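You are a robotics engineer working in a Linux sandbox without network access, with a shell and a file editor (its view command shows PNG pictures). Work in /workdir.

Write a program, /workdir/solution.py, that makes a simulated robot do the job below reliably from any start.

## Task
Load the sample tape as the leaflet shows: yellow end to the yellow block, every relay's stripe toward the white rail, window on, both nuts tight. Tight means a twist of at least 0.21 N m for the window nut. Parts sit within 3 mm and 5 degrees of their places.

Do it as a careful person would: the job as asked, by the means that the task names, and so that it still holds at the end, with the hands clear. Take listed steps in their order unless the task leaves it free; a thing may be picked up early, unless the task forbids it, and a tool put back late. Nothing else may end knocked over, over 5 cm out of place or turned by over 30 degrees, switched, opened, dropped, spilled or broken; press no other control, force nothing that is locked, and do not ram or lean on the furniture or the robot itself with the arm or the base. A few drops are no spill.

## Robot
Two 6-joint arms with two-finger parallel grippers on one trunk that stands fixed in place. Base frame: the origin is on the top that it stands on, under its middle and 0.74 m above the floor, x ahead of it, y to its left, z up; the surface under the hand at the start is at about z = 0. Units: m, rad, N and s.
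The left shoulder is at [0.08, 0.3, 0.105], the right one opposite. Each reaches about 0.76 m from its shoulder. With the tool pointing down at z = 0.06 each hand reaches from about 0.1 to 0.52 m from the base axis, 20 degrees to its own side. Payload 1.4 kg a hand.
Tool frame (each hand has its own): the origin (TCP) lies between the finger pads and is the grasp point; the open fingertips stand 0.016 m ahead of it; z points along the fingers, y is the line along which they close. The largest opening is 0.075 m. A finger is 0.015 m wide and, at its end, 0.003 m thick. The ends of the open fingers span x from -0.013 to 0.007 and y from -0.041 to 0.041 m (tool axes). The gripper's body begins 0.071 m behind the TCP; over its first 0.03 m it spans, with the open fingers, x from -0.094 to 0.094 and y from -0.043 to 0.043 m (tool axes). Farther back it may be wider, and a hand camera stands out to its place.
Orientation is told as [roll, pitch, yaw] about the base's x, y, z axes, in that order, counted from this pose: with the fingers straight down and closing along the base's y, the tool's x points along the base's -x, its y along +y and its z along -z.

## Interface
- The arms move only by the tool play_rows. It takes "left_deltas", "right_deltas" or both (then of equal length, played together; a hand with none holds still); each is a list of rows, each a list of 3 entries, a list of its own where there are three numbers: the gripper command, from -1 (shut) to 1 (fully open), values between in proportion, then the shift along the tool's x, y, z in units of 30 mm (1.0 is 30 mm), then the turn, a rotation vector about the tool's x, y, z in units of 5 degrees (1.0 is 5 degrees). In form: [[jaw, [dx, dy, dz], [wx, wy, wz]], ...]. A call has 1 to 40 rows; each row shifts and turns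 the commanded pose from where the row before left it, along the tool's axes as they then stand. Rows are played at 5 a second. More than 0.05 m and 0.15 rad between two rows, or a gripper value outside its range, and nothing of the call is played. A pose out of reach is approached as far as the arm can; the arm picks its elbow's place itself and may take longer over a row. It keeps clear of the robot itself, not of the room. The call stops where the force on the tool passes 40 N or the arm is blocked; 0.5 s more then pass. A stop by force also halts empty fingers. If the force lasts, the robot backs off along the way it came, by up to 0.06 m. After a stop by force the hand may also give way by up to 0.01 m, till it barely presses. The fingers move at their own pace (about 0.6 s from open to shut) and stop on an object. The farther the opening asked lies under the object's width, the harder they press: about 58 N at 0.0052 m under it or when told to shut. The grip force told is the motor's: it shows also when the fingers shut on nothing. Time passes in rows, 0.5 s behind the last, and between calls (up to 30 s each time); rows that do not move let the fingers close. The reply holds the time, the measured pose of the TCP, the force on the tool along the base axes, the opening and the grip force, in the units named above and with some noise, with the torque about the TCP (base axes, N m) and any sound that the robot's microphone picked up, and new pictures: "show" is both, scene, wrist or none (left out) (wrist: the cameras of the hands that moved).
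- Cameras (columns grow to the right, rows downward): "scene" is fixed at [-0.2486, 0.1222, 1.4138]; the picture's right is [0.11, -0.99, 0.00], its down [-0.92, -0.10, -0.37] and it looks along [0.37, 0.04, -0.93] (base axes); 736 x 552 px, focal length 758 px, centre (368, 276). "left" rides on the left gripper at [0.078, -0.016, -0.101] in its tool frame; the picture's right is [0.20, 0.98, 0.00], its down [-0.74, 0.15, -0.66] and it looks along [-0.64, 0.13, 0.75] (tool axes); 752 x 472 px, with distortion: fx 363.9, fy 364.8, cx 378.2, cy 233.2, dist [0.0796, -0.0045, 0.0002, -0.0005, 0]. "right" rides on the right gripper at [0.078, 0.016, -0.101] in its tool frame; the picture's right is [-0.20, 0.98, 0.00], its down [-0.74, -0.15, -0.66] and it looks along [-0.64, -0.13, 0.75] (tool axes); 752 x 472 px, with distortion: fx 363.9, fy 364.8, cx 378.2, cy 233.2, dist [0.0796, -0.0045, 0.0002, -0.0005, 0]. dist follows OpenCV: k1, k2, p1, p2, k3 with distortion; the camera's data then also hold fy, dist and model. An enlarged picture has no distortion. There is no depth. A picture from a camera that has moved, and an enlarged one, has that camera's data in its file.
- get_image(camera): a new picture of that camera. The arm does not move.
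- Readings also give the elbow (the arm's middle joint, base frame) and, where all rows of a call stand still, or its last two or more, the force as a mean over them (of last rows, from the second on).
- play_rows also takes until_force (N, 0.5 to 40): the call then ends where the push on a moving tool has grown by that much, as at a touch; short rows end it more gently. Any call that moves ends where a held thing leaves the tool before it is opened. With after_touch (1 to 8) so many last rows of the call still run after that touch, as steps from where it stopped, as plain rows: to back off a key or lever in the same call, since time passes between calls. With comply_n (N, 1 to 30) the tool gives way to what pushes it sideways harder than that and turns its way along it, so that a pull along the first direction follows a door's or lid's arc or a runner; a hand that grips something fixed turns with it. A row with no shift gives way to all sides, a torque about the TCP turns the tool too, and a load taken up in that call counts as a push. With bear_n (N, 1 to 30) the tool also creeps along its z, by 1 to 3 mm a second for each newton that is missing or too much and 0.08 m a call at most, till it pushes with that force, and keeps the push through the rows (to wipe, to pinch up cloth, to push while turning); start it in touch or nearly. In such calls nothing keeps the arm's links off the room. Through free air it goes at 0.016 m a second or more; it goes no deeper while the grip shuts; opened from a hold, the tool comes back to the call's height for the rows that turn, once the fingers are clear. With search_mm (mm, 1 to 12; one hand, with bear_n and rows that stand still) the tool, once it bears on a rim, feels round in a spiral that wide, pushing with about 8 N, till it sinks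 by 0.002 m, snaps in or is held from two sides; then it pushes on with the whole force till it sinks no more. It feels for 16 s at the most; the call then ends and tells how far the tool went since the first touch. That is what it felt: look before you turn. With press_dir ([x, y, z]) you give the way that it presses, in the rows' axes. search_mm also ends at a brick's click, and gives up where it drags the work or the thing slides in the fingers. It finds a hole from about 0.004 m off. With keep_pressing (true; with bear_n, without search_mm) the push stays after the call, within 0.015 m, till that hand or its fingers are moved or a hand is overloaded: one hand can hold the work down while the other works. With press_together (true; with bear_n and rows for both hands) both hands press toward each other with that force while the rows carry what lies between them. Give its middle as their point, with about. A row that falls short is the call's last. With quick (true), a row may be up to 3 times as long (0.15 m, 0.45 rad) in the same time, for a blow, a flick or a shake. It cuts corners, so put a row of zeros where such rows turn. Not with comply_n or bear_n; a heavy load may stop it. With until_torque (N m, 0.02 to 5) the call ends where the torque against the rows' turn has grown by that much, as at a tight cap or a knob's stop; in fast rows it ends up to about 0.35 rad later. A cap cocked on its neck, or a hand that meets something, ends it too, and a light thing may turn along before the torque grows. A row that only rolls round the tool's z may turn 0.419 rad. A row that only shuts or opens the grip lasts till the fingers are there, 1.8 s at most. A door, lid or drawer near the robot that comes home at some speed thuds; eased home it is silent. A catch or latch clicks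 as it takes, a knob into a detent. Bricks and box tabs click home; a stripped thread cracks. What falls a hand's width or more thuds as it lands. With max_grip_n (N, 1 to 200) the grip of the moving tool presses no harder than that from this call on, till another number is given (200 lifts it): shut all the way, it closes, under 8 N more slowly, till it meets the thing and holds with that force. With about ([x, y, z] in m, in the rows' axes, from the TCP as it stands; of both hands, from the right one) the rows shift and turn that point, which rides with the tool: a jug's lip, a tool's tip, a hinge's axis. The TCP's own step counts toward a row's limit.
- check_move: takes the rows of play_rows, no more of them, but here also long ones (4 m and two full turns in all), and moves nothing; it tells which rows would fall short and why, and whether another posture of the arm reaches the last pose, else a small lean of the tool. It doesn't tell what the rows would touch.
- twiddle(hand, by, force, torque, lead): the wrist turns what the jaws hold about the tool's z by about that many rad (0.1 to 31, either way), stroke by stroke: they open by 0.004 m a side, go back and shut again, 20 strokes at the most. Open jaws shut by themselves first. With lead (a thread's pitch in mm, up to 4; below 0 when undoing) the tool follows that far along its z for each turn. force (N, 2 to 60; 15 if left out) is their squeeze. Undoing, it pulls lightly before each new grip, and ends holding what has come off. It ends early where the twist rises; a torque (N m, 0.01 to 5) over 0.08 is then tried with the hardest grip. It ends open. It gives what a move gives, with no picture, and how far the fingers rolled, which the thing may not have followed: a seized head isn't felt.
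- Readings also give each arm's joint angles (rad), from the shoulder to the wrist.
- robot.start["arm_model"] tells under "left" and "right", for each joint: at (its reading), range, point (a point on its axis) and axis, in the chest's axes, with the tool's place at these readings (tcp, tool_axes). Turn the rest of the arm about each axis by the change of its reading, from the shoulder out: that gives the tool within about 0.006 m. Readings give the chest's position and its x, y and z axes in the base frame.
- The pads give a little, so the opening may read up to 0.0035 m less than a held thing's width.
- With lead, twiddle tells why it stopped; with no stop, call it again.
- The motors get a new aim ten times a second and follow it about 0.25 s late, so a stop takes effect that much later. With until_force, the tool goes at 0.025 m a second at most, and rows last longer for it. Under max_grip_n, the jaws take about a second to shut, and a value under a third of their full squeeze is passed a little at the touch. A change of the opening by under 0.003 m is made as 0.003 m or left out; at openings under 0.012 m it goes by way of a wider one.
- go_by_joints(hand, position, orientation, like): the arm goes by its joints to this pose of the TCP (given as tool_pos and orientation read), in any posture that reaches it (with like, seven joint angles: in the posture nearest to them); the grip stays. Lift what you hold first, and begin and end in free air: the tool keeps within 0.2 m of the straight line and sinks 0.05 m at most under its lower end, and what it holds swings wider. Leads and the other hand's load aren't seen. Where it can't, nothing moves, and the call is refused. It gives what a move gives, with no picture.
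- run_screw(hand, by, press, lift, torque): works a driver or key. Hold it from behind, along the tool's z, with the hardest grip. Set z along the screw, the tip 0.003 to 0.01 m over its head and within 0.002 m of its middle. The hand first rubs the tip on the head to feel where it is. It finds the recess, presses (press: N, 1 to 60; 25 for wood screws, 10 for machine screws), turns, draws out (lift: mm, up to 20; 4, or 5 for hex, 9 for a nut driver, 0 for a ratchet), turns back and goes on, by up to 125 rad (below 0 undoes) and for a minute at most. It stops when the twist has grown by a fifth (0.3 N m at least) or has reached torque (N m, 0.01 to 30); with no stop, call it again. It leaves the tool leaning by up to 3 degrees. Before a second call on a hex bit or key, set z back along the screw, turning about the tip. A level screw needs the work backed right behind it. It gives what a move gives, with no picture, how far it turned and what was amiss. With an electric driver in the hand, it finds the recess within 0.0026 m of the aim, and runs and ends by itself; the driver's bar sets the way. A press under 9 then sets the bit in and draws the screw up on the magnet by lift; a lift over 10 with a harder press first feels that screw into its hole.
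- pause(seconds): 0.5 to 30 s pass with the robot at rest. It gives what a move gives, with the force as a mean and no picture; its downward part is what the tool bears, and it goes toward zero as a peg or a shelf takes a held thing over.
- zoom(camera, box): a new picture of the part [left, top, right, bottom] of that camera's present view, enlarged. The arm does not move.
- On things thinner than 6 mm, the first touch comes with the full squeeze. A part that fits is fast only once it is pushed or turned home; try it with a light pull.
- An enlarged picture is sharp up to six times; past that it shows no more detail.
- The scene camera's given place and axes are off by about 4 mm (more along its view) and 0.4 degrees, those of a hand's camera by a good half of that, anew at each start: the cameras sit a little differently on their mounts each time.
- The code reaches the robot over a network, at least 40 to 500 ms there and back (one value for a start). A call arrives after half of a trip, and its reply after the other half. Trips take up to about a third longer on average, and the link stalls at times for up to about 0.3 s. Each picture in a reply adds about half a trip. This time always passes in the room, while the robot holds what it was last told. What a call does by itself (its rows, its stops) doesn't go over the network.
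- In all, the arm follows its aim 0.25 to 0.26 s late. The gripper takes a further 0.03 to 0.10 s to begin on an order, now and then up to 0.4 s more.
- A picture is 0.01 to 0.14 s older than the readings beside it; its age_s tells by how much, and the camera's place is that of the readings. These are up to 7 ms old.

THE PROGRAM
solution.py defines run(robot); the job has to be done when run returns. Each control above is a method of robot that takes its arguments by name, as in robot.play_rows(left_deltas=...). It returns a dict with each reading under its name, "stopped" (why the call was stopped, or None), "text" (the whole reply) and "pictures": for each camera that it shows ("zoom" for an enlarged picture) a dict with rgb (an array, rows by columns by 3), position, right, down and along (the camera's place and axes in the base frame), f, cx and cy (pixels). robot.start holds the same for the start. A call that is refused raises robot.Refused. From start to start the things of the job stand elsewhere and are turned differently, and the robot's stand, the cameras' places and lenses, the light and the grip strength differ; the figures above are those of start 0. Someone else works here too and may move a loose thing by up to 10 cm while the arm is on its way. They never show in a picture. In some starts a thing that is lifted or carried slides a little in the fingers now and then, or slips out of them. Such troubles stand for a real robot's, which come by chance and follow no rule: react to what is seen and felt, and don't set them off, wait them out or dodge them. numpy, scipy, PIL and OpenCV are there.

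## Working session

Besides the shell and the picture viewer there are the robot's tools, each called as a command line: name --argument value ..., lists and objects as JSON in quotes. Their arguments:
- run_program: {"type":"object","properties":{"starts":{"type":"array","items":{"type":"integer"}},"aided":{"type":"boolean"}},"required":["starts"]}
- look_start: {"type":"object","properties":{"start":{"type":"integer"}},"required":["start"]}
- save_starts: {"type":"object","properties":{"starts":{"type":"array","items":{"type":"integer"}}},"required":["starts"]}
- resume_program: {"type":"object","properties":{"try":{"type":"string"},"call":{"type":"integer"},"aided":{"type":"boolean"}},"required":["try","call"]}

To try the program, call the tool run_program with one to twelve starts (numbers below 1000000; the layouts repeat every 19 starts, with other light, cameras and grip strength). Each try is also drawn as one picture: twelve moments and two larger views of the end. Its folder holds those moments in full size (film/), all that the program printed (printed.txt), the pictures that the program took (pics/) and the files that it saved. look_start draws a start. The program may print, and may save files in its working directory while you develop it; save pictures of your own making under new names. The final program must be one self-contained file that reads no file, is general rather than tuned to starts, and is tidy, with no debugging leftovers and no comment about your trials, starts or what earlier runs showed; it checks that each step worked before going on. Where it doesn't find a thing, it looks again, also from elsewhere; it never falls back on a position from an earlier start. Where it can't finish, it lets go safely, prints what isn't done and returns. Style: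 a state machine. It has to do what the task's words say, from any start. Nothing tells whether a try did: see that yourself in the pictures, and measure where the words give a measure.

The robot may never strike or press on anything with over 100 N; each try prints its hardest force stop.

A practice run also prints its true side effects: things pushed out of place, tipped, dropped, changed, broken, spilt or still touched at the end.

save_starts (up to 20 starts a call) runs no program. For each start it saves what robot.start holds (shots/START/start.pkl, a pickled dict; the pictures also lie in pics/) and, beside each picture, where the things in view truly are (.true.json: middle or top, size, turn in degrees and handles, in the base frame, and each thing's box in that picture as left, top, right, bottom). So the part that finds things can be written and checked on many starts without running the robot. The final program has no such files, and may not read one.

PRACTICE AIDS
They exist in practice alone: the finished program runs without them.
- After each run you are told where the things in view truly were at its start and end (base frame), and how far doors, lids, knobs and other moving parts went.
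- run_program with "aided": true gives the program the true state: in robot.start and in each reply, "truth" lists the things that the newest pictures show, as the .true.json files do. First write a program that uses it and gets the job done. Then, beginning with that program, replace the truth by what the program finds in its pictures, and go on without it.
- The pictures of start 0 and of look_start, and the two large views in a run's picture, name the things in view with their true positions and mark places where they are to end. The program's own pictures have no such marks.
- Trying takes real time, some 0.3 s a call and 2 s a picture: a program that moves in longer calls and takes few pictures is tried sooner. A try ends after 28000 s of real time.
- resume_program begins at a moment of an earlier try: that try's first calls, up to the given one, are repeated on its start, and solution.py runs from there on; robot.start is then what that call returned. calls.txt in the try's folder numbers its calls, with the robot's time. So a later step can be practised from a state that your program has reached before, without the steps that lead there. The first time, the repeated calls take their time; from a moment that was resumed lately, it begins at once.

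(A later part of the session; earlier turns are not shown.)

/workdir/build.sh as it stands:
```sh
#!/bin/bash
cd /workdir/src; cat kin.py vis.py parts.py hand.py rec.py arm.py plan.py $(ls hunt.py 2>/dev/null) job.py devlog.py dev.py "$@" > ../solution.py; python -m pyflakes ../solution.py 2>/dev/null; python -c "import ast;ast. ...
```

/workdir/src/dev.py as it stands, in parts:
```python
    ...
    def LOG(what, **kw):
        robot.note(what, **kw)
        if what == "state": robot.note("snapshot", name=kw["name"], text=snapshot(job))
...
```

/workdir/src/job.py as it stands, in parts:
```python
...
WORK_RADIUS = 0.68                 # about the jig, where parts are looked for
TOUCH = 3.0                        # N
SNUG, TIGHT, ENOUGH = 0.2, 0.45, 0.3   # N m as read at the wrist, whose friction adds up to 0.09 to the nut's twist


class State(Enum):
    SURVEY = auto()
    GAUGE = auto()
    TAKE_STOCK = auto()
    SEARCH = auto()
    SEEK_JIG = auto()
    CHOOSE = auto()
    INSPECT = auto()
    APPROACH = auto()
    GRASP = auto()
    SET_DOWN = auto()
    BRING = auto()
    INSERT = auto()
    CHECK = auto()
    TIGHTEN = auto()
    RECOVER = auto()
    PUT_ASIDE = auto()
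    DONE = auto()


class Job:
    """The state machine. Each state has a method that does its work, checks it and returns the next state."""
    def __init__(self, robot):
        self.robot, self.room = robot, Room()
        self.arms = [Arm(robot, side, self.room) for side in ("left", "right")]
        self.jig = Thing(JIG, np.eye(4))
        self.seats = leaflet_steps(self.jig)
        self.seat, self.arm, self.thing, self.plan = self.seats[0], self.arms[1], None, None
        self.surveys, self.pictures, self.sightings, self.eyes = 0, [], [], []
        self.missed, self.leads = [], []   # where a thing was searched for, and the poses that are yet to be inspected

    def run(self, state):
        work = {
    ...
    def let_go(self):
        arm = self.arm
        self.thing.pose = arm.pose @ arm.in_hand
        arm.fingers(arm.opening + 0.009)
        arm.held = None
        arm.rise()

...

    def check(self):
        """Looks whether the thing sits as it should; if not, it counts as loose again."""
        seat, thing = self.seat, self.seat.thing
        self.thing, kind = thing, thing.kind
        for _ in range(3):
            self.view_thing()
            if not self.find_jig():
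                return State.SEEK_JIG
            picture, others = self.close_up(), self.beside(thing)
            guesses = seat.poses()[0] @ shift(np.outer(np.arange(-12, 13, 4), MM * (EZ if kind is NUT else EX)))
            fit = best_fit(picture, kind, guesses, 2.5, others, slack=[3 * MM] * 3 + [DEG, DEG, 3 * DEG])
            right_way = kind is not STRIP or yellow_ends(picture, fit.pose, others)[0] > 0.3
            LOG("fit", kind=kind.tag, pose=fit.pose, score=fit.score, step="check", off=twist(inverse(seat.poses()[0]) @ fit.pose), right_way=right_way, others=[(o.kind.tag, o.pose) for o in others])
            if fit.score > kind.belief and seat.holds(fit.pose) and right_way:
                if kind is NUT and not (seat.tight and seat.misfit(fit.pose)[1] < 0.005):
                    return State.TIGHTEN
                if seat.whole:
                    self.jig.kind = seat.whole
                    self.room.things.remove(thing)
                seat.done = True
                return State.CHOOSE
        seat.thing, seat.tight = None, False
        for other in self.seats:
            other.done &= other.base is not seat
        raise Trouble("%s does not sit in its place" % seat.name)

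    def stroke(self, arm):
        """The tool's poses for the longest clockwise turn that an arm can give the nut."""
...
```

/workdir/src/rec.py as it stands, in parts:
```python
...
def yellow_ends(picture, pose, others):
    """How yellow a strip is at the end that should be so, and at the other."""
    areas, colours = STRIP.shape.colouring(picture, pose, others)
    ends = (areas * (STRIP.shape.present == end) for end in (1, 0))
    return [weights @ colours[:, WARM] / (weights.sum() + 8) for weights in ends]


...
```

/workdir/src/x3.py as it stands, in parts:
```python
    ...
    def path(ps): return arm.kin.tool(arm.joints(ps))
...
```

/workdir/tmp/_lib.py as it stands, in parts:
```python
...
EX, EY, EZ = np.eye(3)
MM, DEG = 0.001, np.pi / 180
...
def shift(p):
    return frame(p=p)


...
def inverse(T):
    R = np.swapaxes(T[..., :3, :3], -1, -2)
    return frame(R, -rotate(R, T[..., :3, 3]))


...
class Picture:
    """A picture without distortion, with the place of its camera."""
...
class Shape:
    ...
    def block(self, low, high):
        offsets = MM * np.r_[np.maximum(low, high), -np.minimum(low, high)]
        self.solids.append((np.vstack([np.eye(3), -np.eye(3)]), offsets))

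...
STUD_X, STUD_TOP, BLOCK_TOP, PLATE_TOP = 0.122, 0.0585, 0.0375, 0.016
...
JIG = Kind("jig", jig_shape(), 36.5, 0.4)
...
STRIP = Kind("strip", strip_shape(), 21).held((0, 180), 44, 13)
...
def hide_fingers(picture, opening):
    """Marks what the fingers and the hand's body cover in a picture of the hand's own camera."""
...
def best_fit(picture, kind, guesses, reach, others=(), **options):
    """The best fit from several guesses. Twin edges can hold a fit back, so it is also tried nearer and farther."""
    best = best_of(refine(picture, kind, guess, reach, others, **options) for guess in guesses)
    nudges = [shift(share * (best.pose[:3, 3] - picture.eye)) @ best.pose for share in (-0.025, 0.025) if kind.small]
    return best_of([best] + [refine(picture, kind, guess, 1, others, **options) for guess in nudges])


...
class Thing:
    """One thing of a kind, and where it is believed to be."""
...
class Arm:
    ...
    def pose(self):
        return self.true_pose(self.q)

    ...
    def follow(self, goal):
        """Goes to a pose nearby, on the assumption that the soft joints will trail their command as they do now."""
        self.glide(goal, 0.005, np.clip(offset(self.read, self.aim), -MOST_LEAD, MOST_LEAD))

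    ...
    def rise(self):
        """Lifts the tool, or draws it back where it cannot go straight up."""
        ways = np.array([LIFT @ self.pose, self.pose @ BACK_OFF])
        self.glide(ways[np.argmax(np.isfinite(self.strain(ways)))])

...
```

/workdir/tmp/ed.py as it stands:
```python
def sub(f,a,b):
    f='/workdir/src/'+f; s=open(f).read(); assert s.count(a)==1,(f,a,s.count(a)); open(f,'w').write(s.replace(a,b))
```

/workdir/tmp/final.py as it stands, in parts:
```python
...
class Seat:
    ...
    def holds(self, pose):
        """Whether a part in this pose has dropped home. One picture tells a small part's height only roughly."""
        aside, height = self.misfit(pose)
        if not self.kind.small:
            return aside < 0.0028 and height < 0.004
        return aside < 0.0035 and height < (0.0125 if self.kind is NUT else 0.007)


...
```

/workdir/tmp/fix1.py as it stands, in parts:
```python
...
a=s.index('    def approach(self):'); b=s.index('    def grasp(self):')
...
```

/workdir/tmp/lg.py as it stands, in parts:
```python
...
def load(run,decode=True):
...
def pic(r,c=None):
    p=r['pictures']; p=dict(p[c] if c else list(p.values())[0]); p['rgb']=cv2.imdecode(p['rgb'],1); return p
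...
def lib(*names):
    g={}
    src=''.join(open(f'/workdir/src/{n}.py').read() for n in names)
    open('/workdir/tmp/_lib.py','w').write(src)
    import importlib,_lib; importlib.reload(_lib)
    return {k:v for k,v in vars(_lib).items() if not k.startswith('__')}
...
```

View /workdir/tmp/a.png

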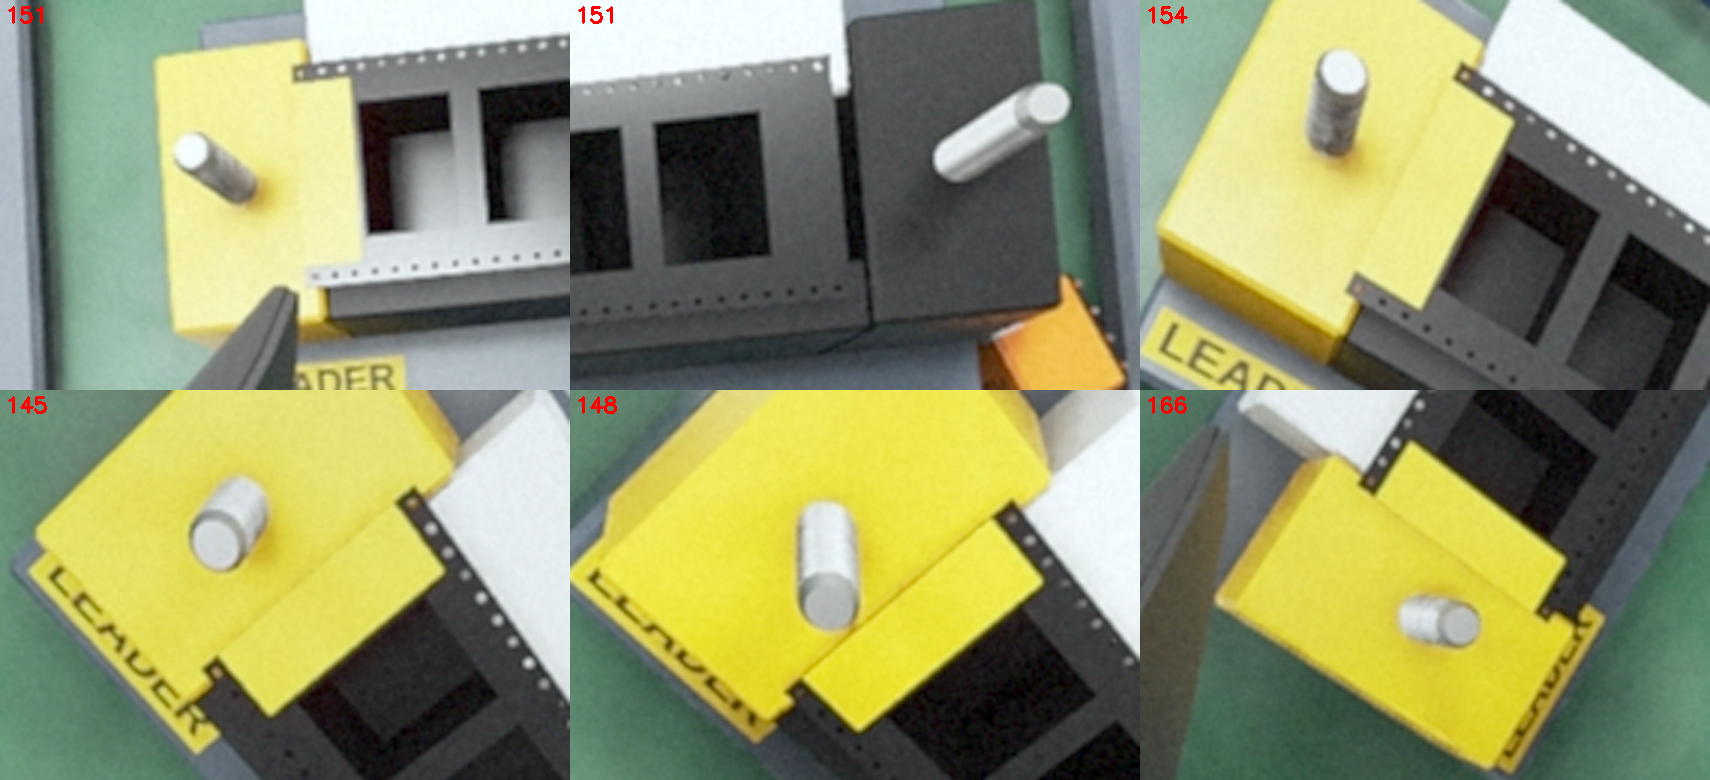

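```bash
cd /workdir && python3 - <<'E'
import cv2,numpy as np
d='runs/036_start130/pics/%03d_zoom.png'
ims=[]
for k in (113,118,125,256,262):
    im=cv2.imread(d%k); im=(255*(im/255.)**.75).astype(np.uint8); cv2.putText(im,str(k),(5,22),0,.7,(0,0,255),2); ims.append(im)
import glob
fs=sorted(glob.glob('runs/036_start130/pics/*_zoom.png'),key=lambda f:int(f.split('/')[-1].split('_')[0]))
i=fs.index(d%262); im=cv2.imread(fs[i+1]); im=(255*(im/255.)**.75).astype(np.uint8); cv2.putText(im,fs[i+1][-12:-9],(5,22),0,.7,(0,0,255),2); ims.append(im)
cv2.imwrite('tmp/a.png',np.vstack([np.hstack(ims[k:k+2]) for k in (0,2,4)]))
E
cat src/x2.py src/dev.py | head -80; cat tmp/show.py
```

```text
KINDS = {"tape jig": JIG, "carrier strip": STRIP, "relay": RELAY, "jig window": WINDOW, "window nut": NUT, "leaflet": LEAFLET}
def true_thing(t):
    k = KINDS[t["name"]]; c = np.array(t["centre"]); R = spin(EZ, t["yaw"] * DEG)
    off = {JIG: (0, 0, -c[2]), STRIP: (0, 0, -.0105), WINDOW: (0, 0, -.0125), LEAFLET: (0, -.0965, -c[2])}.get(k, (0, 0, 0))
    return Thing(k, shift(c) @ R @ shift(off))

for _n, _k in list(globals().items()):
    if isinstance(_k, Kind): _k.tag = _n

_look = Arm.look
def logged_look(self, *a):
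    p = _look(self, *a); LOG("picture", side=self.side, pose=p.pose, tool=p.tool, opening=p.opening, q=p.q, mount=self.mount); return p
Arm.look = logged_look

import io as _io, base64 as _b64, zlib as _zlib
def snapshot(job):
    names = {id(v): k for k, v in globals().items() if isinstance(v, (type, Kind))}
    names.update({id(v.shape): k + ".shape" for k, v in globals().items() if isinstance(v, Kind)})
    names[id(job.robot)] = "robot"
    class P(_pickle.Pickler):
        def persistent_id(self, o): return names.get(id(o))
    if job.pictures: return ""
    f = _io.BytesIO(); P(f).dump(job); return _b64.b64encode(_zlib.compress(f.getvalue())).decode()

def restore(text, robot):
    class U(_pickle.Unpickler):
        def persistent_load(self, name): return eval(name, globals(), dict(robot=robot))
    return U(_io.BytesIO(_zlib.decompress(_b64.b64decode(text)))).load()

RESUME = None
def run(robot):
    global LOG
    robot = Logged(robot)
    job = restore(RESUME[1], robot) if RESUME else None
    def LOG(what, **kw):
        robot.note(what, **kw)
        if what == "state": robot.note("snapshot", name=kw["name"], text=snapshot(job))
    try:
        if RESUME: job.run(State[RESUME[0].upper()])
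        else:
            job = Job(robot); job.run(State.SURVEY)
    except Trouble as e:
        LOG("trouble", text=str(e)); print("TROUBLE", e)
"""python show.py RUNDIR [from_call [to_call]] : print the notes; module: overlays"""
from lg import *
np.set_printoptions(precision=1,suppress=True,linewidth=200,sign=' ')
GAMMA=.7
def fmt(k,v):
    if k in('off','lead'): return '%s[%s|%s]'%(k,' '.join('%.1f'%x for x in v[:3]*1000),' '.join('%.1f'%x for x in np.degrees(v[3:])))
    if isinstance(v,np.ndarray) and v.shape==(4,4): return '%s(%.0f %.0f %.0f y%.0f t%.0f)'%(k if k!='pose' else '',*(v[:3,3]*1000),np.degrees(np.arctan2(v[1,0],v[0,0])),np.degrees(np.arccos(np.clip(v[2,2],-1,1))))
    if k in('opening','width'): return '%s=%.1f'%(k,v*1000)
    if isinstance(v,(float,np.floating)): return '%s=%.2f'%(k,v)
    if isinstance(v,tuple): return '%s=%s'%(k,tuple(int(x) for x in v))
    return str(v) if isinstance(v,str) else '%s=%s'%(k,v)
def rundir(a):
    return glob.glob('/workdir/runs/%03d_start%s'%(int(a.split('_')[0]),a.split('_')[1]))[0]
def show(run,a=0,b=10**6,calls=False):
    n=0
    for name,kw,r in load(run):
        if name not in('note','start'):
            n+=1
            if a<=n<=b and (r.get('stopped') or calls or name in('twiddle',) or 'ound' in r.get('text','')): print('   #%d'%n,name,r.get('stopped'),' | '.join(l for l in r['text'].split('\n') if not l.startswith(('left_','right_','chest','time','truth')))[:400])
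        if name=='note' and a<=kw['call']<=b and kw['what'] not in ('picture','snapshot'):
            print(kw['call'],'%.0fs'%kw['time'],kw['what'] if kw['what'] not in('fit','state') else '',' '.join(fmt(k,v) for k,v in kw.items() if k not in('what','call','time','others')))
def overlays(run,calls,G,name='a',cols=3,scale=.68):
    K={n:k for n,k in G.items() if type(k).__name__=='Kind'}; K.update({k.name:k for n,k in list(K.items())[::-1]}); ims=[]; n=0; P=None
    for nm,kw,r in load(run):
        if nm not in('note','start'):
            n+=1; P=None
            if r.get('pictures') and calls(n): P=G['Picture'](pic(r)); ims.append((255*(P.rgb/255.)**GAMMA).astype(np.uint8)); cv2.putText(ims[-1],str(n),(5,25),0,.9,(255,0,0),2); ci=0
        elif nm=='note' and P is not None:
            if kw['what']=='picture': P.pose=kw['pose']; P.tool=kw['tool']; G['hide_fingers'](P,kw['opening'])
            if kw['what']=='fit':
                oth=[G['Thing'](K[k],p) for k,p in kw.get('others',[])] or ([last] if ci and 'others' not in kw else [])
                draw(P,G['Edges'](P,K[kw['kind']].shape,kw['pose'],oth),[(255,0,255),(0,255,255),(255,255,0)][ci%3],ims[-1]); ci+=1
                last=G['Thing'](K[kw['kind']],kw['pose'])
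    sheet(ims,name,cols,scale)
if __name__=='__main__':
    if sys.argv[1]=='-p':
        G=lib('kin','vis','parts','hand','rec','arm'); s=sys.argv[3]
        want=(lambda n:int(s.split('-')[0])<=n<=int(s.split('-')[1])) if '-' in s else (lambda n:n in map(int,s.split(',')))
        overlays(rundir(sys.argv[2]),want,G,'a',*[f(x) for f,x in zip((int,float),sys.argv[4:])])
    else: show(rundir(sys.argv[1]),*map(int,sys.argv[2:]))
```

View /workdir/tmp/a.png

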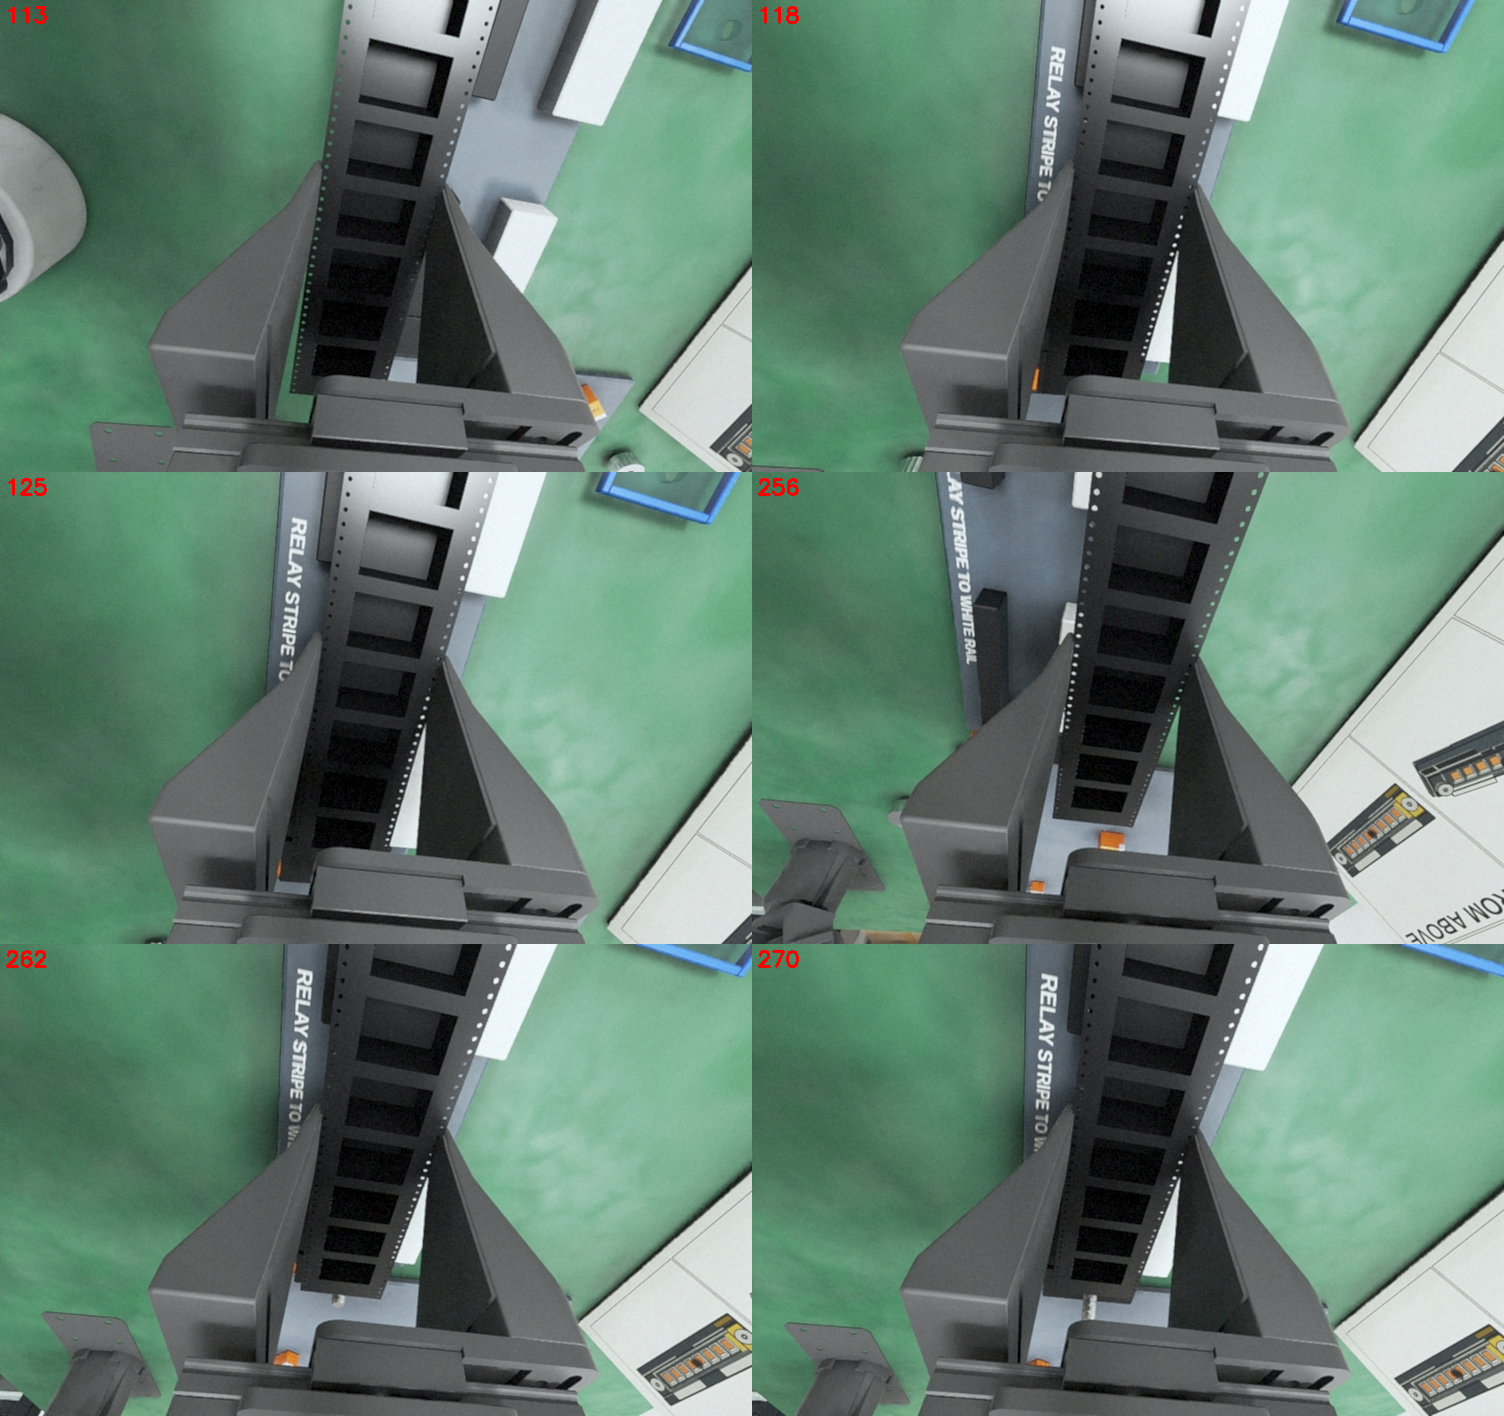

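```bash
cd /workdir && ls runs | tr '\n' ' ' | tail -c 900; echo; cat tmp/lg.py | head -60; cd tmp; python3 show.py 34_117 80 135 | cut -c1-200
```

```text
start40 020_start42 020_start43 020_start44 020_start46 020_start47 021_start46 022_start21 022_start23 022_start24 022_start25 022_start27 022_start28 023_start30 023_start31 023_start32 023_start33 023_start34 023_start35 024_start37 024_start38 024_start39 024_start41 024_start61 024_start66 025_start37 026_start45 026_start48 026_start56 026_start59 026_start62 026_start63 027_start100 027_start101 027_start102 027_start103 027_start104 027_start105 028_start101 029_start101 029_start106 029_start107 029_start108 029_start109 029_start110 030_start101 031_start101 032_start111 032_start112 032_start113 032_start114 032_start115 032_start116 033_start117 033_start118 033_start119 033_start120 033_start121 033_start122 034_start117 035_start123 035_start124 035_start125 035_start126 035_start127 035_start128 036_start129 036_start130 036_start131 036_start132 036_start133 036_start134 
import pickle,cv2,numpy as np,glob,sys
sys.path.insert(0,'/workdir/src')
def load(run,decode=True):
    if isinstance(run,int): run=glob.glob(f'/workdir/runs/{run:03d}_*')[0]
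    out=[]
    with open(run+'/log.pkl','rb') as f:
        while True:
            try: e=pickle.load(f)
            except Exception: break
            out.append(e)
    return out
def pic(r,c=None):
    p=r['pictures']; p=dict(p[c] if c else list(p.values())[0]); p['rgb']=cv2.imdecode(p['rgb'],1); return p
def tagged(log):
    d={};t=None
    for n,kw,r in log:
        if n=='note': t=kw['what']; d[t]=[]
        elif n in('get_image','zoom') and t: d[t].append(pic(r))
    return d
def sheet(ims,name,cols=2,scale=1):
    ims=[i[:,:,::-1] for i in ims]
    H=max(i.shape[0] for i in ims);W=max(i.shape[1] for i in ims)
    ims=[cv2.copyMakeBorder(i,0,H-i.shape[0],0,W-i.shape[1],0) for i in ims]
    while len(ims)%cols: ims.append(ims[0]*0)
    s=np.vstack([np.hstack(ims[i:i+cols]) for i in range(0,len(ims),cols)])
    if scale!=1: s=cv2.resize(s,None,fx=scale,fy=scale,interpolation=cv2.INTER_AREA)
    cv2.imwrite('/workdir/tmp/'+name+'.png',s)
def lib(*names):
    g={}
    src=''.join(open(f'/workdir/src/{n}.py').read() for n in names)
    open('/workdir/tmp/_lib.py','w').write(src)
    import importlib,_lib; importlib.reload(_lib)
    return {k:v for k,v in vars(_lib).items() if not k.startswith('__')}
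def draw(P,edges,col=(255,0,255),im=None):
    im=P.rgb.copy() if im is None else im
    for p in edges.pixels: cv2.circle(im,tuple(np.round(p*16).astype(int)),10,col,-1,cv2.LINE_AA,4)
    return im
def truth(i):
    import json
    out=[]
    for c in ('scene','left','right'):
        for t in json.load(open(f'/workdir/shots/{i%19}/pics/000_{c}.true.json'))['things']:
            if not any(o['name']==t['name'] and o['centre']==t['centre'] for o in out): out.append(t)
    return out
80 172s gauge seen=True score=0.66 off[0.2 -0.1 -0.9|-0.8 -0.6 0.1]
80 172s calibrate n=25 rms=1.15 worst=5.24 (265 127 0 y-108 t0)
80 172s calibrate n=25 rms=1.15 worst=5.24 (265 127 0 y-108 t0)
80 172s  take_stock
80 172s leaflet scores=[0.78, 0.59, 0.58] (511 92 0 y-90 t0)
80 172s found strip things=[(np.float64(1.67), [0.438, 0.525, 0.004], -99), (np.float64(0.62), [0.234, 0.771, 0.004], 177), (np.float64(0.52), [0.333, 0.768, 0.004], -3), (np.float64(0.25), [0.468, 0.
80 172s found window things=[(np.float64(1.93), [0.192, 0.462, 0.004], 84), (np.float64(1.54), [0.186, 0.411, 0.004], 84), (np.float64(1.44), [0.198, 0.525, 0.004], 84), (np.float64(1.3), [0.183, 0.36
80 172s found relay things=[(np.float64(1.19), [0.339, -0.147, 0.013], 0), (np.float64(1.18), [0.207, -0.129, 0.013], 0), (np.float64(1.15), [0.39, -0.084, 0.013], 0), (np.float64(1.15), [0.339, -0.20
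80 172s found nut things=[(np.float64(1.44), [0.462, 0.081, 0.013], 0), (np.float64(1.32), [0.249, -0.33, 0.013], 0), (np.float64(0.86), [0.378, -0.09, 0.013], 0), (np.float64(0.84), [0.339, -0.225, 0
80 172s  choose
80 172s  inspect
82 206s  STRIP (437 528 3 y-97 t1) score=0.88 inspect
82 206s  approach
82 206s plan left choice=(0, 1, 23) cost=0.73 rest=None
84 209s  STRIP (438 527 3 y-97 t2) score=0.88 approach
84 209s  grasp
86 211s step off[-0.3 2.7 -8.9|0.0 0.0 0.0] push=0.20
87 212s step off[0.2 1.6 -2.9|0.0 0.0 0.2] push=1.10
88 213s step off[-0.4 1.2 -1.3|0.0 0.0 0.2] push=1.10
89 214s step off[0.7 0.2 2.3|0.0 0.0 0.1] push=0.60
90 215s closed opening=42.9 width=44.0 off[-1.3 -0.1 -3.4|-0.9 -0.0 0.1]
92 217s  STRIP (436 526 27 y-97 t2) score=0.88 held off[-2.6 -0.0 -2.8|-0.5 0.1 -0.3]
92 217s  bring
94 222s  STRIP (219 141 70 y-108 t1) score=0.89 held off[-2.6 0.0 -2.8|-0.4 0.0 -0.3]
95 222s  JIG (266 127 -1 y-108 t0) score=0.66 wide
95 222s  insert
97 224s step off[0.3 2.6 -11.9|0.0 0.0 -0.5] push=-0.10
98 226s step off[0.3 -0.4 -3.7|0.0 0.0 -0.1] push=-0.50
99 226s step off[-0.4 -0.1 -2.8|0.0 0.0 -0.1] push=1.40
100 227s step off[-0.6 -0.0 -1.5|0.0 0.0 0.1] push=0.20
101 228s step off[0.0 0.3 -0.1|0.0 0.0 0.2] push=0.90
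102 228s  STRIP (266 127 40 y-109 t1) score=0.89 held off[-2.6 0.0 -2.9|-0.3 0.0 -0.2]
102 228s  JIG (266 128 -1 y-109 t0) score=0.64 site off[-0.7 -0.4 -0.0|0.0 -0.1 -0.5]
102 228s miss off[1.2 0.6 25.0|0.3 -0.5 0.2]
102 228s step off[-0.2 1.1 -3.6|0.0 0.0 -0.2] push=0.90
103 229s step off[-0.3 -0.4 -1.4|0.0 0.0 -0.2] push=1.30
104 230s step off[0.2 -0.8 0.5|0.0 0.0 -0.1] push=1.20
105 230s step off[0.3 -0.4 0.7|0.0 0.0 -0.1] push=-0.10
105 230s step off[0.2 -0.5 -7.3|0.0 0.0 -0.1] push=-0.10
106 231s step off[-0.0 0.9 -4.4|0.0 0.0 0.3] push=0.20
107 232s step off[-0.5 -0.1 -2.4|0.0 0.0 -0.1] push=0.40
108 233s step off[-0.2 0.1 -0.4|0.0 0.0 -0.1] push=0.80
109 233s  STRIP (266 128 29 y-109 t1) score=0.90 held off[-2.6 0.1 -2.8|-0.3 0.0 -0.3]
109 233s  JIG (266 128 -1 y-109 t0) score=0.61 site off[-0.5 0.0 -0.0|0.0 -0.0 -0.1]
109 233s miss off[0.0 -0.1 13.8|0.3 -0.4 -0.3]
109 233s step off[0.1 -0.3 -13.9|0.0 0.0 0.3] push=0.80
110 234s step off[-0.1 -0.4 -7.5|0.0 0.0 0.1] push=1.00
111 235s step off[0.3 0.2 -3.9|0.0 0.0 0.2] push=0.30
112 235s step off[-0.1 -0.4 -0.8|0.0 0.0 -0.1] push=2.00
112 235s miss off[-0.3 0.2 0.7|0.5 -0.3 0.1]
114 238s  choose
114 238s  check
116 239s  JIG (265 126 1 y-108 t0) score=0.65 wide
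117 239s  STRIP (266 128 16 y-108 t0) score=0.86 check off[-1.8 0.9 -1.4|-0.1 -0.4 0.2] right_way=True
```

```bash
cd /workdir/tmp && cat > lip.py <<'E'
from lg import *
import os
from multiprocessing import Pool
G=lib('kin','vis','parts','hand','rec','arm'); globals().update(G)
K={n:k for n,k in G.items() if type(k).__name__=='Kind'}
def lengthwise(P,pose,others=()):
    strip=Thing(STRIP,pose)
    guesses=pose@shift(np.outer(np.arange(-6,7,3),MM*EX)-0.0163*EZ)
    slack=[5*MM,1*MM,0.1*MM,0.05*DEG,0.05*DEG,0.5*DEG]
    fit=best_fit(P,JIG,guesses,1.5,[strip],slack=slack)
    return (inverse(fit.pose)@pose)[0,3],fit
def one(run):
    out=[];P=None;last=None;miss=None;first=None;n=0
    for nm,kw,r in load(run):
        if nm not in('note','start'):
            n+=1
            if r.get('pictures'): last=r
        elif nm=='note':
            if kw['what']=='picture': pk=kw
            if kw['what']=='miss' and not out: miss=kw['off']
            if kw['what']=='fit' and kw.get('step')=='check' and kw['kind']=='STRIP':
                P=Picture(pic(last)); P.pose=pk['pose']; P.tool=pk['tool']; hide_fingers(P,pk['opening'])
                x,fit=lengthwise(P,kw['pose'])
                out.append((kw['off'][0]*1000,kw['off'][2]*1000,x*1000,fit.score,fit.count,kw['score']))
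    return run,miss,np.array(out)
if __name__=='__main__':
    runs=[r for r in sorted(glob.glob('/workdir/runs/0*')) if int(r.split('/')[-1][:3]) in (23,24,26,29,34) and os.path.exists(r+'/log.pkl')]
    allo=[]
    for run,miss,o in Pool(4).imap(one,runs):
        print(run[-12:].ljust(12),'miss %4.1f z%4.1f'%(miss[0]*1000,miss[2]*1000),'| old',' '.join('%4.1f'%v for v in o[:9,0]),'| new',' '.join('%4.1f'%v for v in o[:9,2])); allo.append(o)
    o=np.vstack(allo); print('old sd %.2f new sd %.2f'%(o[:,0].std(),o[:,2].std()),len(o),np.percentile(o[:,3],[0,5,50]),np.percentile(o[:,4],[0,5,50]))
E
nproc; time python3 lip.py
```

```text
2
/023_start30 miss  0.2 z 0.6 | old  0.7 -0.4 | new  0.6  0.6
/023_start31 miss -0.7 z 0.7 | old  1.1  0.3 | new  0.2  0.1
/023_start32 miss -0.3 z 0.8 | old -1.0 -0.3 | new -1.8  0.0
/023_start33 miss  0.6 z 1.0 | old  0.3  0.2 | new -0.2 -0.1
/023_start34 miss  0.2 z 0.6 | old  0.5 -0.8 | new  0.4 -0.3
/023_start35 miss -0.1 z 0.6 | old  0.2  0.5 | new -0.4  0.5
/024_start37 miss  0.2 z 0.6 | old  1.4 | new  1.0
/024_start38 miss -0.2 z 0.7 | old -0.3  0.7 | new  0.2  0.3
/024_start39 miss  0.2 z 0.4 | old  1.0  0.6 | new  1.5  0.2
/024_start41 miss  0.4 z 0.9 | old -1.3  0.5 | new  0.4 -0.1
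/024_start61 miss  0.0 z 0.4 | old -1.0  0.3 | new -1.8  0.2
/024_start66 miss -0.5 z 0.6 | old -1.6  0.0 | new -1.4  0.5
/026_start45 miss  1.5 z 0.1 | old  0.3 -0.4 -0.5  0.6  0.2  0.6  0.2  0.6 -0.4 | new  0.0  0.8  0.9  0.2  0.5  0.3  1.1  0.4  0.9
/026_start48 miss -0.5 z 0.6 | old -0.3 -0.2 -0.1 -0.1 -0.1 -0.1 -0.1 -0.1 -0.0 | new  0.1 -0.2 -0.2 -0.2  0.2 -0.2  0.3 -0.1 -0.1
/026_start56 miss  0.2 z 0.5 | old  0.1 -0.8 -0.3 -0.2  0.1  0.0 -0.1 -0.0 -0.4 | new -0.3  0.5 -0.1  0.2 -0.4  0.2 -0.1 -0.4 -0.2
/026_start59 miss  0.1 z 0.2 | old -0.9 -0.0 -0.3  0.2 -0.2 -0.0  0.0  0.0 -0.1 | new  0.4 -0.3 -0.1 -0.0 -0.4 -0.4 -0.2 -0.2 -0.2
/026_start62 miss  0.5 z 0.8 | old  0.2  0.6  0.2  0.3  0.2  0.6  0.2  0.2 -0.1 | new  0.7  0.4  0.1  0.2  0.1  0.2  0.1  0.2  0.7
/026_start63 miss  0.5 z 1.0 | old  0.6  0.7  0.4  0.5  0.3  0.4  0.5  0.4  0.5 | new  0.4  0.5  0.4  0.4  0.2  0.2  0.4  0.3  0.4
029_start101 miss  0.4 z 0.5 | old  0.4  0.6  0.3  0.6  0.4  0.5  0.3  0.4  0.3 | new  0.0  0.3  0.1  0.5  0.1  0.3  0.2  0.1  0.1
029_start106 miss  0.9 z 0.8 | old  1.1  1.1  1.0  1.2  1.0  0.0  0.0  0.0  0.2 | new  0.8  0.7  1.0  0.9  1.4 -0.1  0.2 -0.1  0.8
029_start107 miss -0.3 z-0.4 | old -1.4 -0.3 -0.1 -0.3 -0.3 -0.4 -0.3 -0.3 -0.3 | new -1.4 -0.3 -0.2 -0.1 -0.5 -0.5 -0.0 -0.4  0.1
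029_start108 miss -0.4 z-0.4 | old  0.2  0.3  0.3  0.3  0.2  0.5  0.5 -0.2  0.4 | new  0.7  0.2  0.6  0.6  0.1  0.7  0.4  0.7  0.3
029_start109 miss  0.1 z-0.2 | old  0.0  0.1 -0.3  0.3 -0.4  0.1  0.0 -0.0 -0.2 | new -0.5 -0.0 -0.4 -0.0 -0.3 -0.2 -0.2 -0.3  0.1
029_start110 miss -0.1 z 0.9 | old -0.2  0.5  0.6  0.7  0.0 -0.2 -0.3 -0.2 -0.3 | new -0.5  0.4  0.5  0.7 -0.2 -0.4 -0.5 -0.4 -0.5
034_start117 miss -0.3 z 0.7 | old -1.8 | new  0.2
old sd 0.52 new sd 0.51 140 [0.52826589 0.60444921 0.70213903] [508.  549.9 709.5]
real	0m13.636s
user	0m22.076s
sys	0m2.216s
```

```bash
cd /workdir && cat tmp/ed.py; rm -rf old/src_032; cp -r src old/src_032; grep -n "def grasp" -A26 src/job.py; grep -n "def choose" -A14 src/job.py; grep -n "def let_go" -A9 src/job.py; grep -n "def run" -A20 src/job.py; grep -n "def yellow_ends" -A7 src/rec.py; grep -n "self.patience" src/*.py; head -14 src/kin.py
```

```text
def sub(f,a,b):
    f='/workdir/src/'+f; s=open(f).read(); assert s.count(a)==1,(f,a,s.count(a)); open(f,'w').write(s.replace(a,b))
349:    def grasp(self):
350-        """Closes the fingers on the thing, lifts it and makes sure that it came along."""
351-        arm, thing, kind = self.arm, self.thing, self.thing.kind
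352-        goal = thing.pose @ self.plan.grip
353-        arm.glide(goal @ shift(-0.018 * EZ))
354-        most = arm.push + 3 * TOUCH
355-        for back in (0.009, 0.003, 0, 0, 0, 0):
356-            arm.follow(goal @ shift(-back * EZ))
357-            miss = arm.miss(goal)
358-            LOG("step", off=np.r_[miss[:3], 0, 0, miss[3]], push=arm.push)
359-            if arm.push > most:
360-                raise Trouble("the fingers meet something at the %s" % kind.name)
361-            if not back and length(miss[:2]) < 1.5 * MM and -MM < miss[2] < 3.5 * MM:
362-                break
363-        arm.fingers(0.0, max_grip_n=200)
364-        arm.in_hand = inverse(arm.pose) @ thing.pose
365-        LOG("closed", opening=arm.opening, width=self.plan.width, off=twist(arm.in_hand @ self.plan.grip))
366-        if not -0.005 < arm.opening - self.plan.width < 0.003:
367-            raise Trouble("the %s is not between the fingers" % kind.name)
368-        arm.held, arm.in_hand[1, 3], thing.score, thing.distance = thing, 0, np.inf, None
369-        arm.rise()
370-        self.feel(self.close_up())
371-        return State.BRING if self.plan.rest is None else State.SET_DOWN
372-
373-    def set_down(self):
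374-        """Puts the thing down on the table, to take it anew."""
375-        arm = self.arm
299:    def choose(self):
300-        """Takes up the leaflet's next step, with a part that is near the jig and has given the least trouble."""
301-        if not self.due:
302-            return State.DONE
303-        self.seat = seat = self.due
304-        self.plan, self.missed, self.leads = None, [], []
305-        if seat.thing:
306-            self.thing = seat.thing
307-            return State.CHECK
308-        self.thing = min(self.loose(seat.kind), default=None,
309-                         key=lambda thing: length(thing.place - self.jig.place) + len(thing.spoiled) // 2)
310-        return State.INSPECT if self.thing else State.SURVEY
311-
312-    def inspect(self):
313-        """Looks closely at a thing to find out how it lies."""
128:    def let_go(self):
129-        arm = self.arm
130-        self.thing.pose = arm.pose @ arm.in_hand
131-        arm.fingers(arm.opening + 0.009)
132-        arm.held = None
133-        arm.rise()
134-
135-    def lift_clear(self):
136-        if self.arm.pose[2, 3] < 0.11:
137-            with suppress(Trouble):
42:    def run(self, state):
43-        work = {
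44-            State.SURVEY: self.survey, State.GAUGE: self.gauge, State.TAKE_STOCK: self.take_stock,
45-            State.SEARCH: self.search, State.SEEK_JIG: self.seek_jig,
46-            State.CHOOSE: self.choose, State.INSPECT: self.inspect, State.APPROACH: self.approach,
47-            State.GRASP: self.grasp, State.SET_DOWN: self.set_down,
48-            State.BRING: self.bring, State.INSERT: self.insert, State.CHECK: self.check, State.TIGHTEN: self.tighten,
49-            State.RECOVER: self.recover, State.PUT_ASIDE: self.put_aside,
50-        }
51-        while state is not State.DONE and self.seat.patience:
52-            self.seat.patience -= 1
53-            LOG("state", name=state.name.lower())
54-            try:
55-                state = work[state]()
56-            except (Trouble, self.robot.Refused, ValueError) as trouble:   # a fit without a solution is a ValueError
57-                LOG("trouble", text=str(trouble))
58-                print("Trying again after this:", trouble)
59-                state = State.RECOVER
60-        self.retire()
61-
62-    # ---- helpers
101:def yellow_ends(picture, pose, others):
102-    """How yellow a strip is at the end that should be so, and at the other."""
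103-    areas, colours = STRIP.shape.colouring(picture, pose, others)
104-    ends = (areas * (STRIP.shape.present == end) for end in (1, 0))
105-    return [weights @ colours[:, WARM] / (weights.sum() + 8) for weights in ends]
106-
107-
108-def levelled(pose):
src/plan.py:80:        self.patience, self.mishaps = PATIENCE, 0
"""Loads the sample tape as the leaflet shows: the strip, eight relays, the window and two nuts, in that order.

The job is a state machine (see `State` and `Job` at the end):

    SURVEY -> GAUGE -> TAKE_STOCK -> CHOOSE -> INSPECT -> APPROACH -> GRASP -> BRING -> INSERT -> CHOOSE -> CHECK ...
    GRASP -> SET_DOWN -> INSPECT     when a part has to be turned over or handed to the other arm by way of the table
    CHECK -> TIGHTEN -> CHECK        for a nut
    SEARCH, SEEK_JIG                 when a thing is not where it was seen
    RECOVER, PUT_ASIDE               when a step goes wrong

Things are found by fitting the edges of their shapes to the pictures of the hands' cameras. Since the arms' readings
are some millimetres and degrees off, each arm is first gauged against the jig, and a held part is steered to its seat
by pictures that show both.
"""
```

```bash
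cd /workdir/tmp && python3 - <<'E'
from ed import sub
sub('kin.py','''    CHECK -> TIGHTEN -> CHECK        for a nut
''','''    GRASP -> NUDGE -> CHOOSE         when the check has found the strip's lip riding on one of the jig's blocks
    CHECK -> TIGHTEN -> CHECK        for a nut
''')
sub('rec.py','''def levelled(pose):''','''def lengthwise(picture, pose):
    """How far a strip that lies in the jig is past its place, toward the black block. The jig is fitted level with it,
    so that an error in height cannot pass for a shift."""
    guesses = pose @ shift(np.outer(np.arange(-9, 10, 3), MM * EX) - (PLATE_TOP + 0.3 * MM) * EZ)
    slack = (5 * MM, MM, 0.1 * MM, 0.05 * DEG, 0.05 * DEG, 0.5 * DEG)
    fit = best_fit(picture, JIG, guesses, 1.5, [Thing(STRIP, pose)], slack=slack)
    return (inverse(fit.pose) @ pose)[0, 3] * (fit.score > JIG.belief)


def levelled(pose):''')
sub('job.py','''    INSERT = auto()
''','''    INSERT = auto()
    NUDGE = auto()
''')
sub('job.py','''            State.BRING: self.bring, State.INSERT: self.insert, State.CHECK: self.check, State.TIGHTEN: self.tighten,
''','''            State.BRING: self.bring, State.INSERT: self.insert, State.NUDGE: self.nudge,
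            State.CHECK: self.check, State.TIGHTEN: self.tighten,
''')
sub('job.py','''that are yet to be inspected
''','''that are yet to be inspected
        self.astray, self.nudges = 0.0, 0  # how far the strip lies past its place, and how often it was slid back
''')
sub('job.py','''        self.plan, self.missed, self.leads = None, [], []
        if seat.thing:''','''        self.plan, self.missed, self.leads, self.astray = None, [], [], 0.0
        if seat.thing:''')
sub('job.py','''thing, 0, np.inf, None
        arm.rise()
''','''thing, 0, np.inf, None
        if self.astray:
            return State.NUDGE
        arm.rise()
''')
sub('job.py','''    def check(self):
''','''    def nudge(self):
        """Slides the strip back along the jig, without lifting it, so that its lip drops off the block."""
        arm, along = self.arm, self.thing.pose[:3, 0]
        goal = shift(-self.astray * along) @ arm.pose
        self.nudges += 1
        for _ in range(6):
            arm.follow(goal)
            LOG("step", off=np.r_[arm.miss(goal)[:3], 0, 0, arm.miss(goal)[3]], push=arm.push, left=1000 * arm.miss(goal)[:3] @ along)
            if np.sign(self.astray) * arm.miss(goal)[:3] @ along > -0.3 * MM:
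                break
        self.let_go()
        self.seat.thing = self.thing
        return State.CHOOSE

    def check(self):
''')
sub('job.py','''            right_way = kind is not STRIP or yellow_ends(picture, fit.pose, others)[0] > 0.3
''','''            seen = fit.score > kind.belief and (kind is not STRIP or yellow_ends(picture, fit.pose, others)[0] > 0.3)
            astray = lengthwise(picture, fit.pose) if seen and kind is STRIP and self.nudges < MOST_NUDGES else 0.0
''')
sub('job.py','right_way=right_way, others','seen=seen, astray=1000 * astray, others')
sub('job.py','''            if fit.score > kind.belief and seat.holds(fit.pose) and right_way:
''','''            if abs(astray) > LIP_PLAY and seat.holds(fit.pose @ shift(-astray * EX)):
                thing.pose, self.astray = fit.pose, astray
                break
            if seen and seat.holds(fit.pose):
''')
sub('job.py','''            other.done &= other.base is not seat
''','''            other.done &= other.base is not seat
        if self.astray:
            return State.APPROACH
''')
sub('job.py','''TOUCH = 3.0                        # N
''','''TOUCH = 3.0                        # N
LIP_PLAY, MOST_NUDGES = 0.0013, 5  # a strip that is farther along than that lies on a block and is slid back
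''')
E
cat > ../src/x10.py <<'E'


# dev: misplace the strip on purpose, again and again, to practise the nudge
_errors = [3.5, -2.0, 2.0, -5.0, 7.0]
_over, _check, _nudge = Job.over, Job.check, Job.nudge
def over(self, height):
    return shift(_errors[0] * MM * self.jig.pose[:3, 0]) @ _over(self, height)
def check(self):
    state = _check(self)
    if self.seat.done:
        print("placed off by", _errors.pop(0), "nudges", self.nudges)
        if not _errors: return State.DONE
        self.nudges, self.seat.patience, self.jig.kind = 0, 120, JIG
        self.room.things.append(self.thing); self.seat.done, self.seat.thing = False, None
        return State.APPROACH
    return state
Job.over, Job.check = over, check
E
cd ..; grep -n "class Thing" src/*.py; ./build.sh x2.py x10.py
```

```text
src/arm.py:9:class Thing:
```

run_program --starts '[130,107]' --aided false

```text
start 130: the program ran to its end; ended at 514 s after 386 calls; force stops 0; side effects: none; picture: runs/037_start130/film.png
truly, at the start (base frame, m): tape jig middle [0.276, 0.081, 0.029], turned -91.0 degrees; carrier strip middle [0.26, 0.42, 0.019], turned -97.0 degrees; relay middle [0.244, -0.071, 0.008], turned -68.0 degrees; relay middle [0.243, -0.232, 0.017], turned -38.0 degrees; relay middle [0.285, -0.329, 0.017], turned -6.0 degrees; relay middle [0.432, -0.11, 0.017], turned -136.0 degrees; relay middle [0.355, -0.197, 0.017], turned -96.0 degrees; relay middle [0.355, -0.263, 0.017], turned -168.0 degrees; relay middle [0.346, -0.357, 0.017], turned -5.0 degrees; jig window middle [0.386, 0.284, 0.021], turned -93.0 degrees; window nut middle [0.523, -0.201, 0.009], turned 5.0 degrees; window nut middle [0.165, -0.184, 0.009], turned 117.0 degrees; relay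 kit board middle [0.345, -0.23, 0.004], turned -90.0 degrees; window kit board middle [0.343, 0.402, 0.004], turned -92.0 degrees; leaflet middle [0.601, 0.081, 0.133], turned -91.0 degrees; anti-static t-shirt middle [0.602, 0.523, 0.044], its own corners (two of the hem, then the upper outer ends) [[0.508, 0.514, 0.004], [0.613, 0.542, 0.002], [0.521, 0.393, 0.012], [0.532, 0.582, 0.001]], the middle of its top edge [0.712, 0.49, 0.005], 12% lying open
truly, at the end (base frame, m): tape jig middle [0.276, 0.081, 0.029], turned -91.0 degrees; carrier strip middle [0.276, 0.081, 0.027], turned -91.0 degrees; relay middle [0.244, -0.071, 0.008], turned -68.0 degrees; relay middle [0.243, -0.232, 0.017], turned -38.0 degrees; relay middle [0.268, -0.445, 0.009], turned 114.0 degrees; relay middle [0.285, -0.329, 0.017], turned -6.0 degrees; relay middle [0.432, -0.11, 0.017], turned -136.0 degrees; relay middle [0.355, -0.197, 0.017], turned -96.0 degrees; relay middle [0.355, -0.263, 0.017], turned -168.0 degrees; relay middle [0.346, -0.357, 0.017], turned -5.0 degrees; jig window middle [0.386, 0.284, 0.021], turned -93.0 degrees; window nut middle [0.523, -0.201, 0.009], turned 5.0 degrees; window nut middle [0.165, -0.184, 0.009], turned 117.0 degrees; window kit board middle [0.343, 0.402, 0.004], turned -92.0 degrees; relay kit board middle [0.345, -0.23, 0.004], turned -90.0 degrees; anti-static t-shirt middle [0.602, 0.523, 0.044], its own corners (two of the hem, then the upper outer ends) [[0.508, 0.514, 0.004], [0.613, 0.542, 0.002], [0.521, 0.393, 0.012], [0.532, 0.582, 0.001]], the middle of its top edge [0.712, 0.49, 0.005], 12% lying open
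Trying again after this: this grip does not reach the place of the strip
Trying again after this: left arm: stopped in row 21 (left hand): the held thing left the tool; the commanded pose is now the measured one
placed off by 3.5 nudges 1
placed off by -2.0 nudges 1
placed off by 2.0 nudges 1
placed off by -5.0 nudges 1
placed off by 7.0 nudges 2
Not done: relay 1, relay 2, relay 3, relay 4, relay 5, relay 6, relay 7, relay 8, the window, the nut at the yellow block, the nut at the black block.

start 107: the program ran to its end; ended at 537 s after 404 calls; force stops 0; side effects: none; picture: runs/037_start107/film.png
truly, at the start (base frame, m): tape jig middle [0.319, 0.144, 0.029], turned -91.0 degrees; carrier strip middle [0.239, 0.466, 0.019], turned -13.0 degrees; relay middle [0.199, 0.018, 0.009], turned 146.0 degrees; relay middle [0.238, -0.133, 0.017], turned -53.0 degrees; relay middle [0.412, -0.315, 0.017], turned -164.0 degrees; relay middle [0.285, -0.279, 0.017], turned -6.0 degrees; relay middle [0.421, 0.016, 0.009], turned 169.0 degrees; relay middle [0.355, -0.147, 0.017], turned -96.0 degrees; relay middle [0.355, -0.213, 0.017], turned -168.0 degrees; relay middle [0.623, -0.185, 0.009], turned 149.0 degrees; jig window middle [0.434, 0.331, 0.021], turned -85.0 degrees; window nut middle [0.532, -0.169, 0.009], turned -69.0 degrees; window nut middle [0.178, -0.149, 0.009], turned -4.0 degrees; relay kit board middle [0.345, -0.18, 0.004], turned -90.0 degrees; window kit board middle [0.346, 0.448, 0.004], turned -90.0 degrees; leaflet middle [0.598, 0.165, 0.133], turned -87.0 degrees
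truly, at the end (base frame, m): tape jig middle [0.319, 0.144, 0.029], turned -91.0 degrees; carrier strip middle [0.319, 0.143, 0.027], turned -91.0 degrees; relay middle [0.199, 0.018, 0.009], turned 146.0 degrees; relay middle [0.238, -0.133, 0.017], turned -53.0 degrees; relay middle [0.412, -0.315, 0.017], turned -164.0 degrees; relay middle [0.285, -0.279, 0.017], turned -6.0 degrees; relay middle [0.421, 0.016, 0.009], turned 169.0 degrees; relay middle [0.355, -0.147, 0.017], turned -96.0 degrees; relay middle [0.355, -0.213, 0.017], turned -168.0 degrees; relay middle [0.623, -0.185, 0.009], turned 149.0 degrees; jig window middle [0.434, 0.331, 0.021], turned -85.0 degrees; window nut middle [0.532, -0.169, 0.009], turned -69.0 degrees; window nut middle [0.178, -0.149, 0.009], turned -4.0 degrees; window kit board middle [0.346, 0.448, 0.004], turned -90.0 degrees; relay kit board middle [0.345, -0.18, 0.004], turned -90.0 degrees; leaflet middle [0.598, 0.165, 0.133], turned -87.0 degrees
placed off by 3.5 nudges 3
placed off by -2.0 nudges 1
placed off by 2.0 nudges 1
placed off by -5.0 nudges 1
placed off by 7.0 nudges 3
Not done: relay 1, relay 2, relay 3, relay 4, relay 5, relay 6, relay 7, relay 8, the window, the nut at the yellow block, the nut at the black block.
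```

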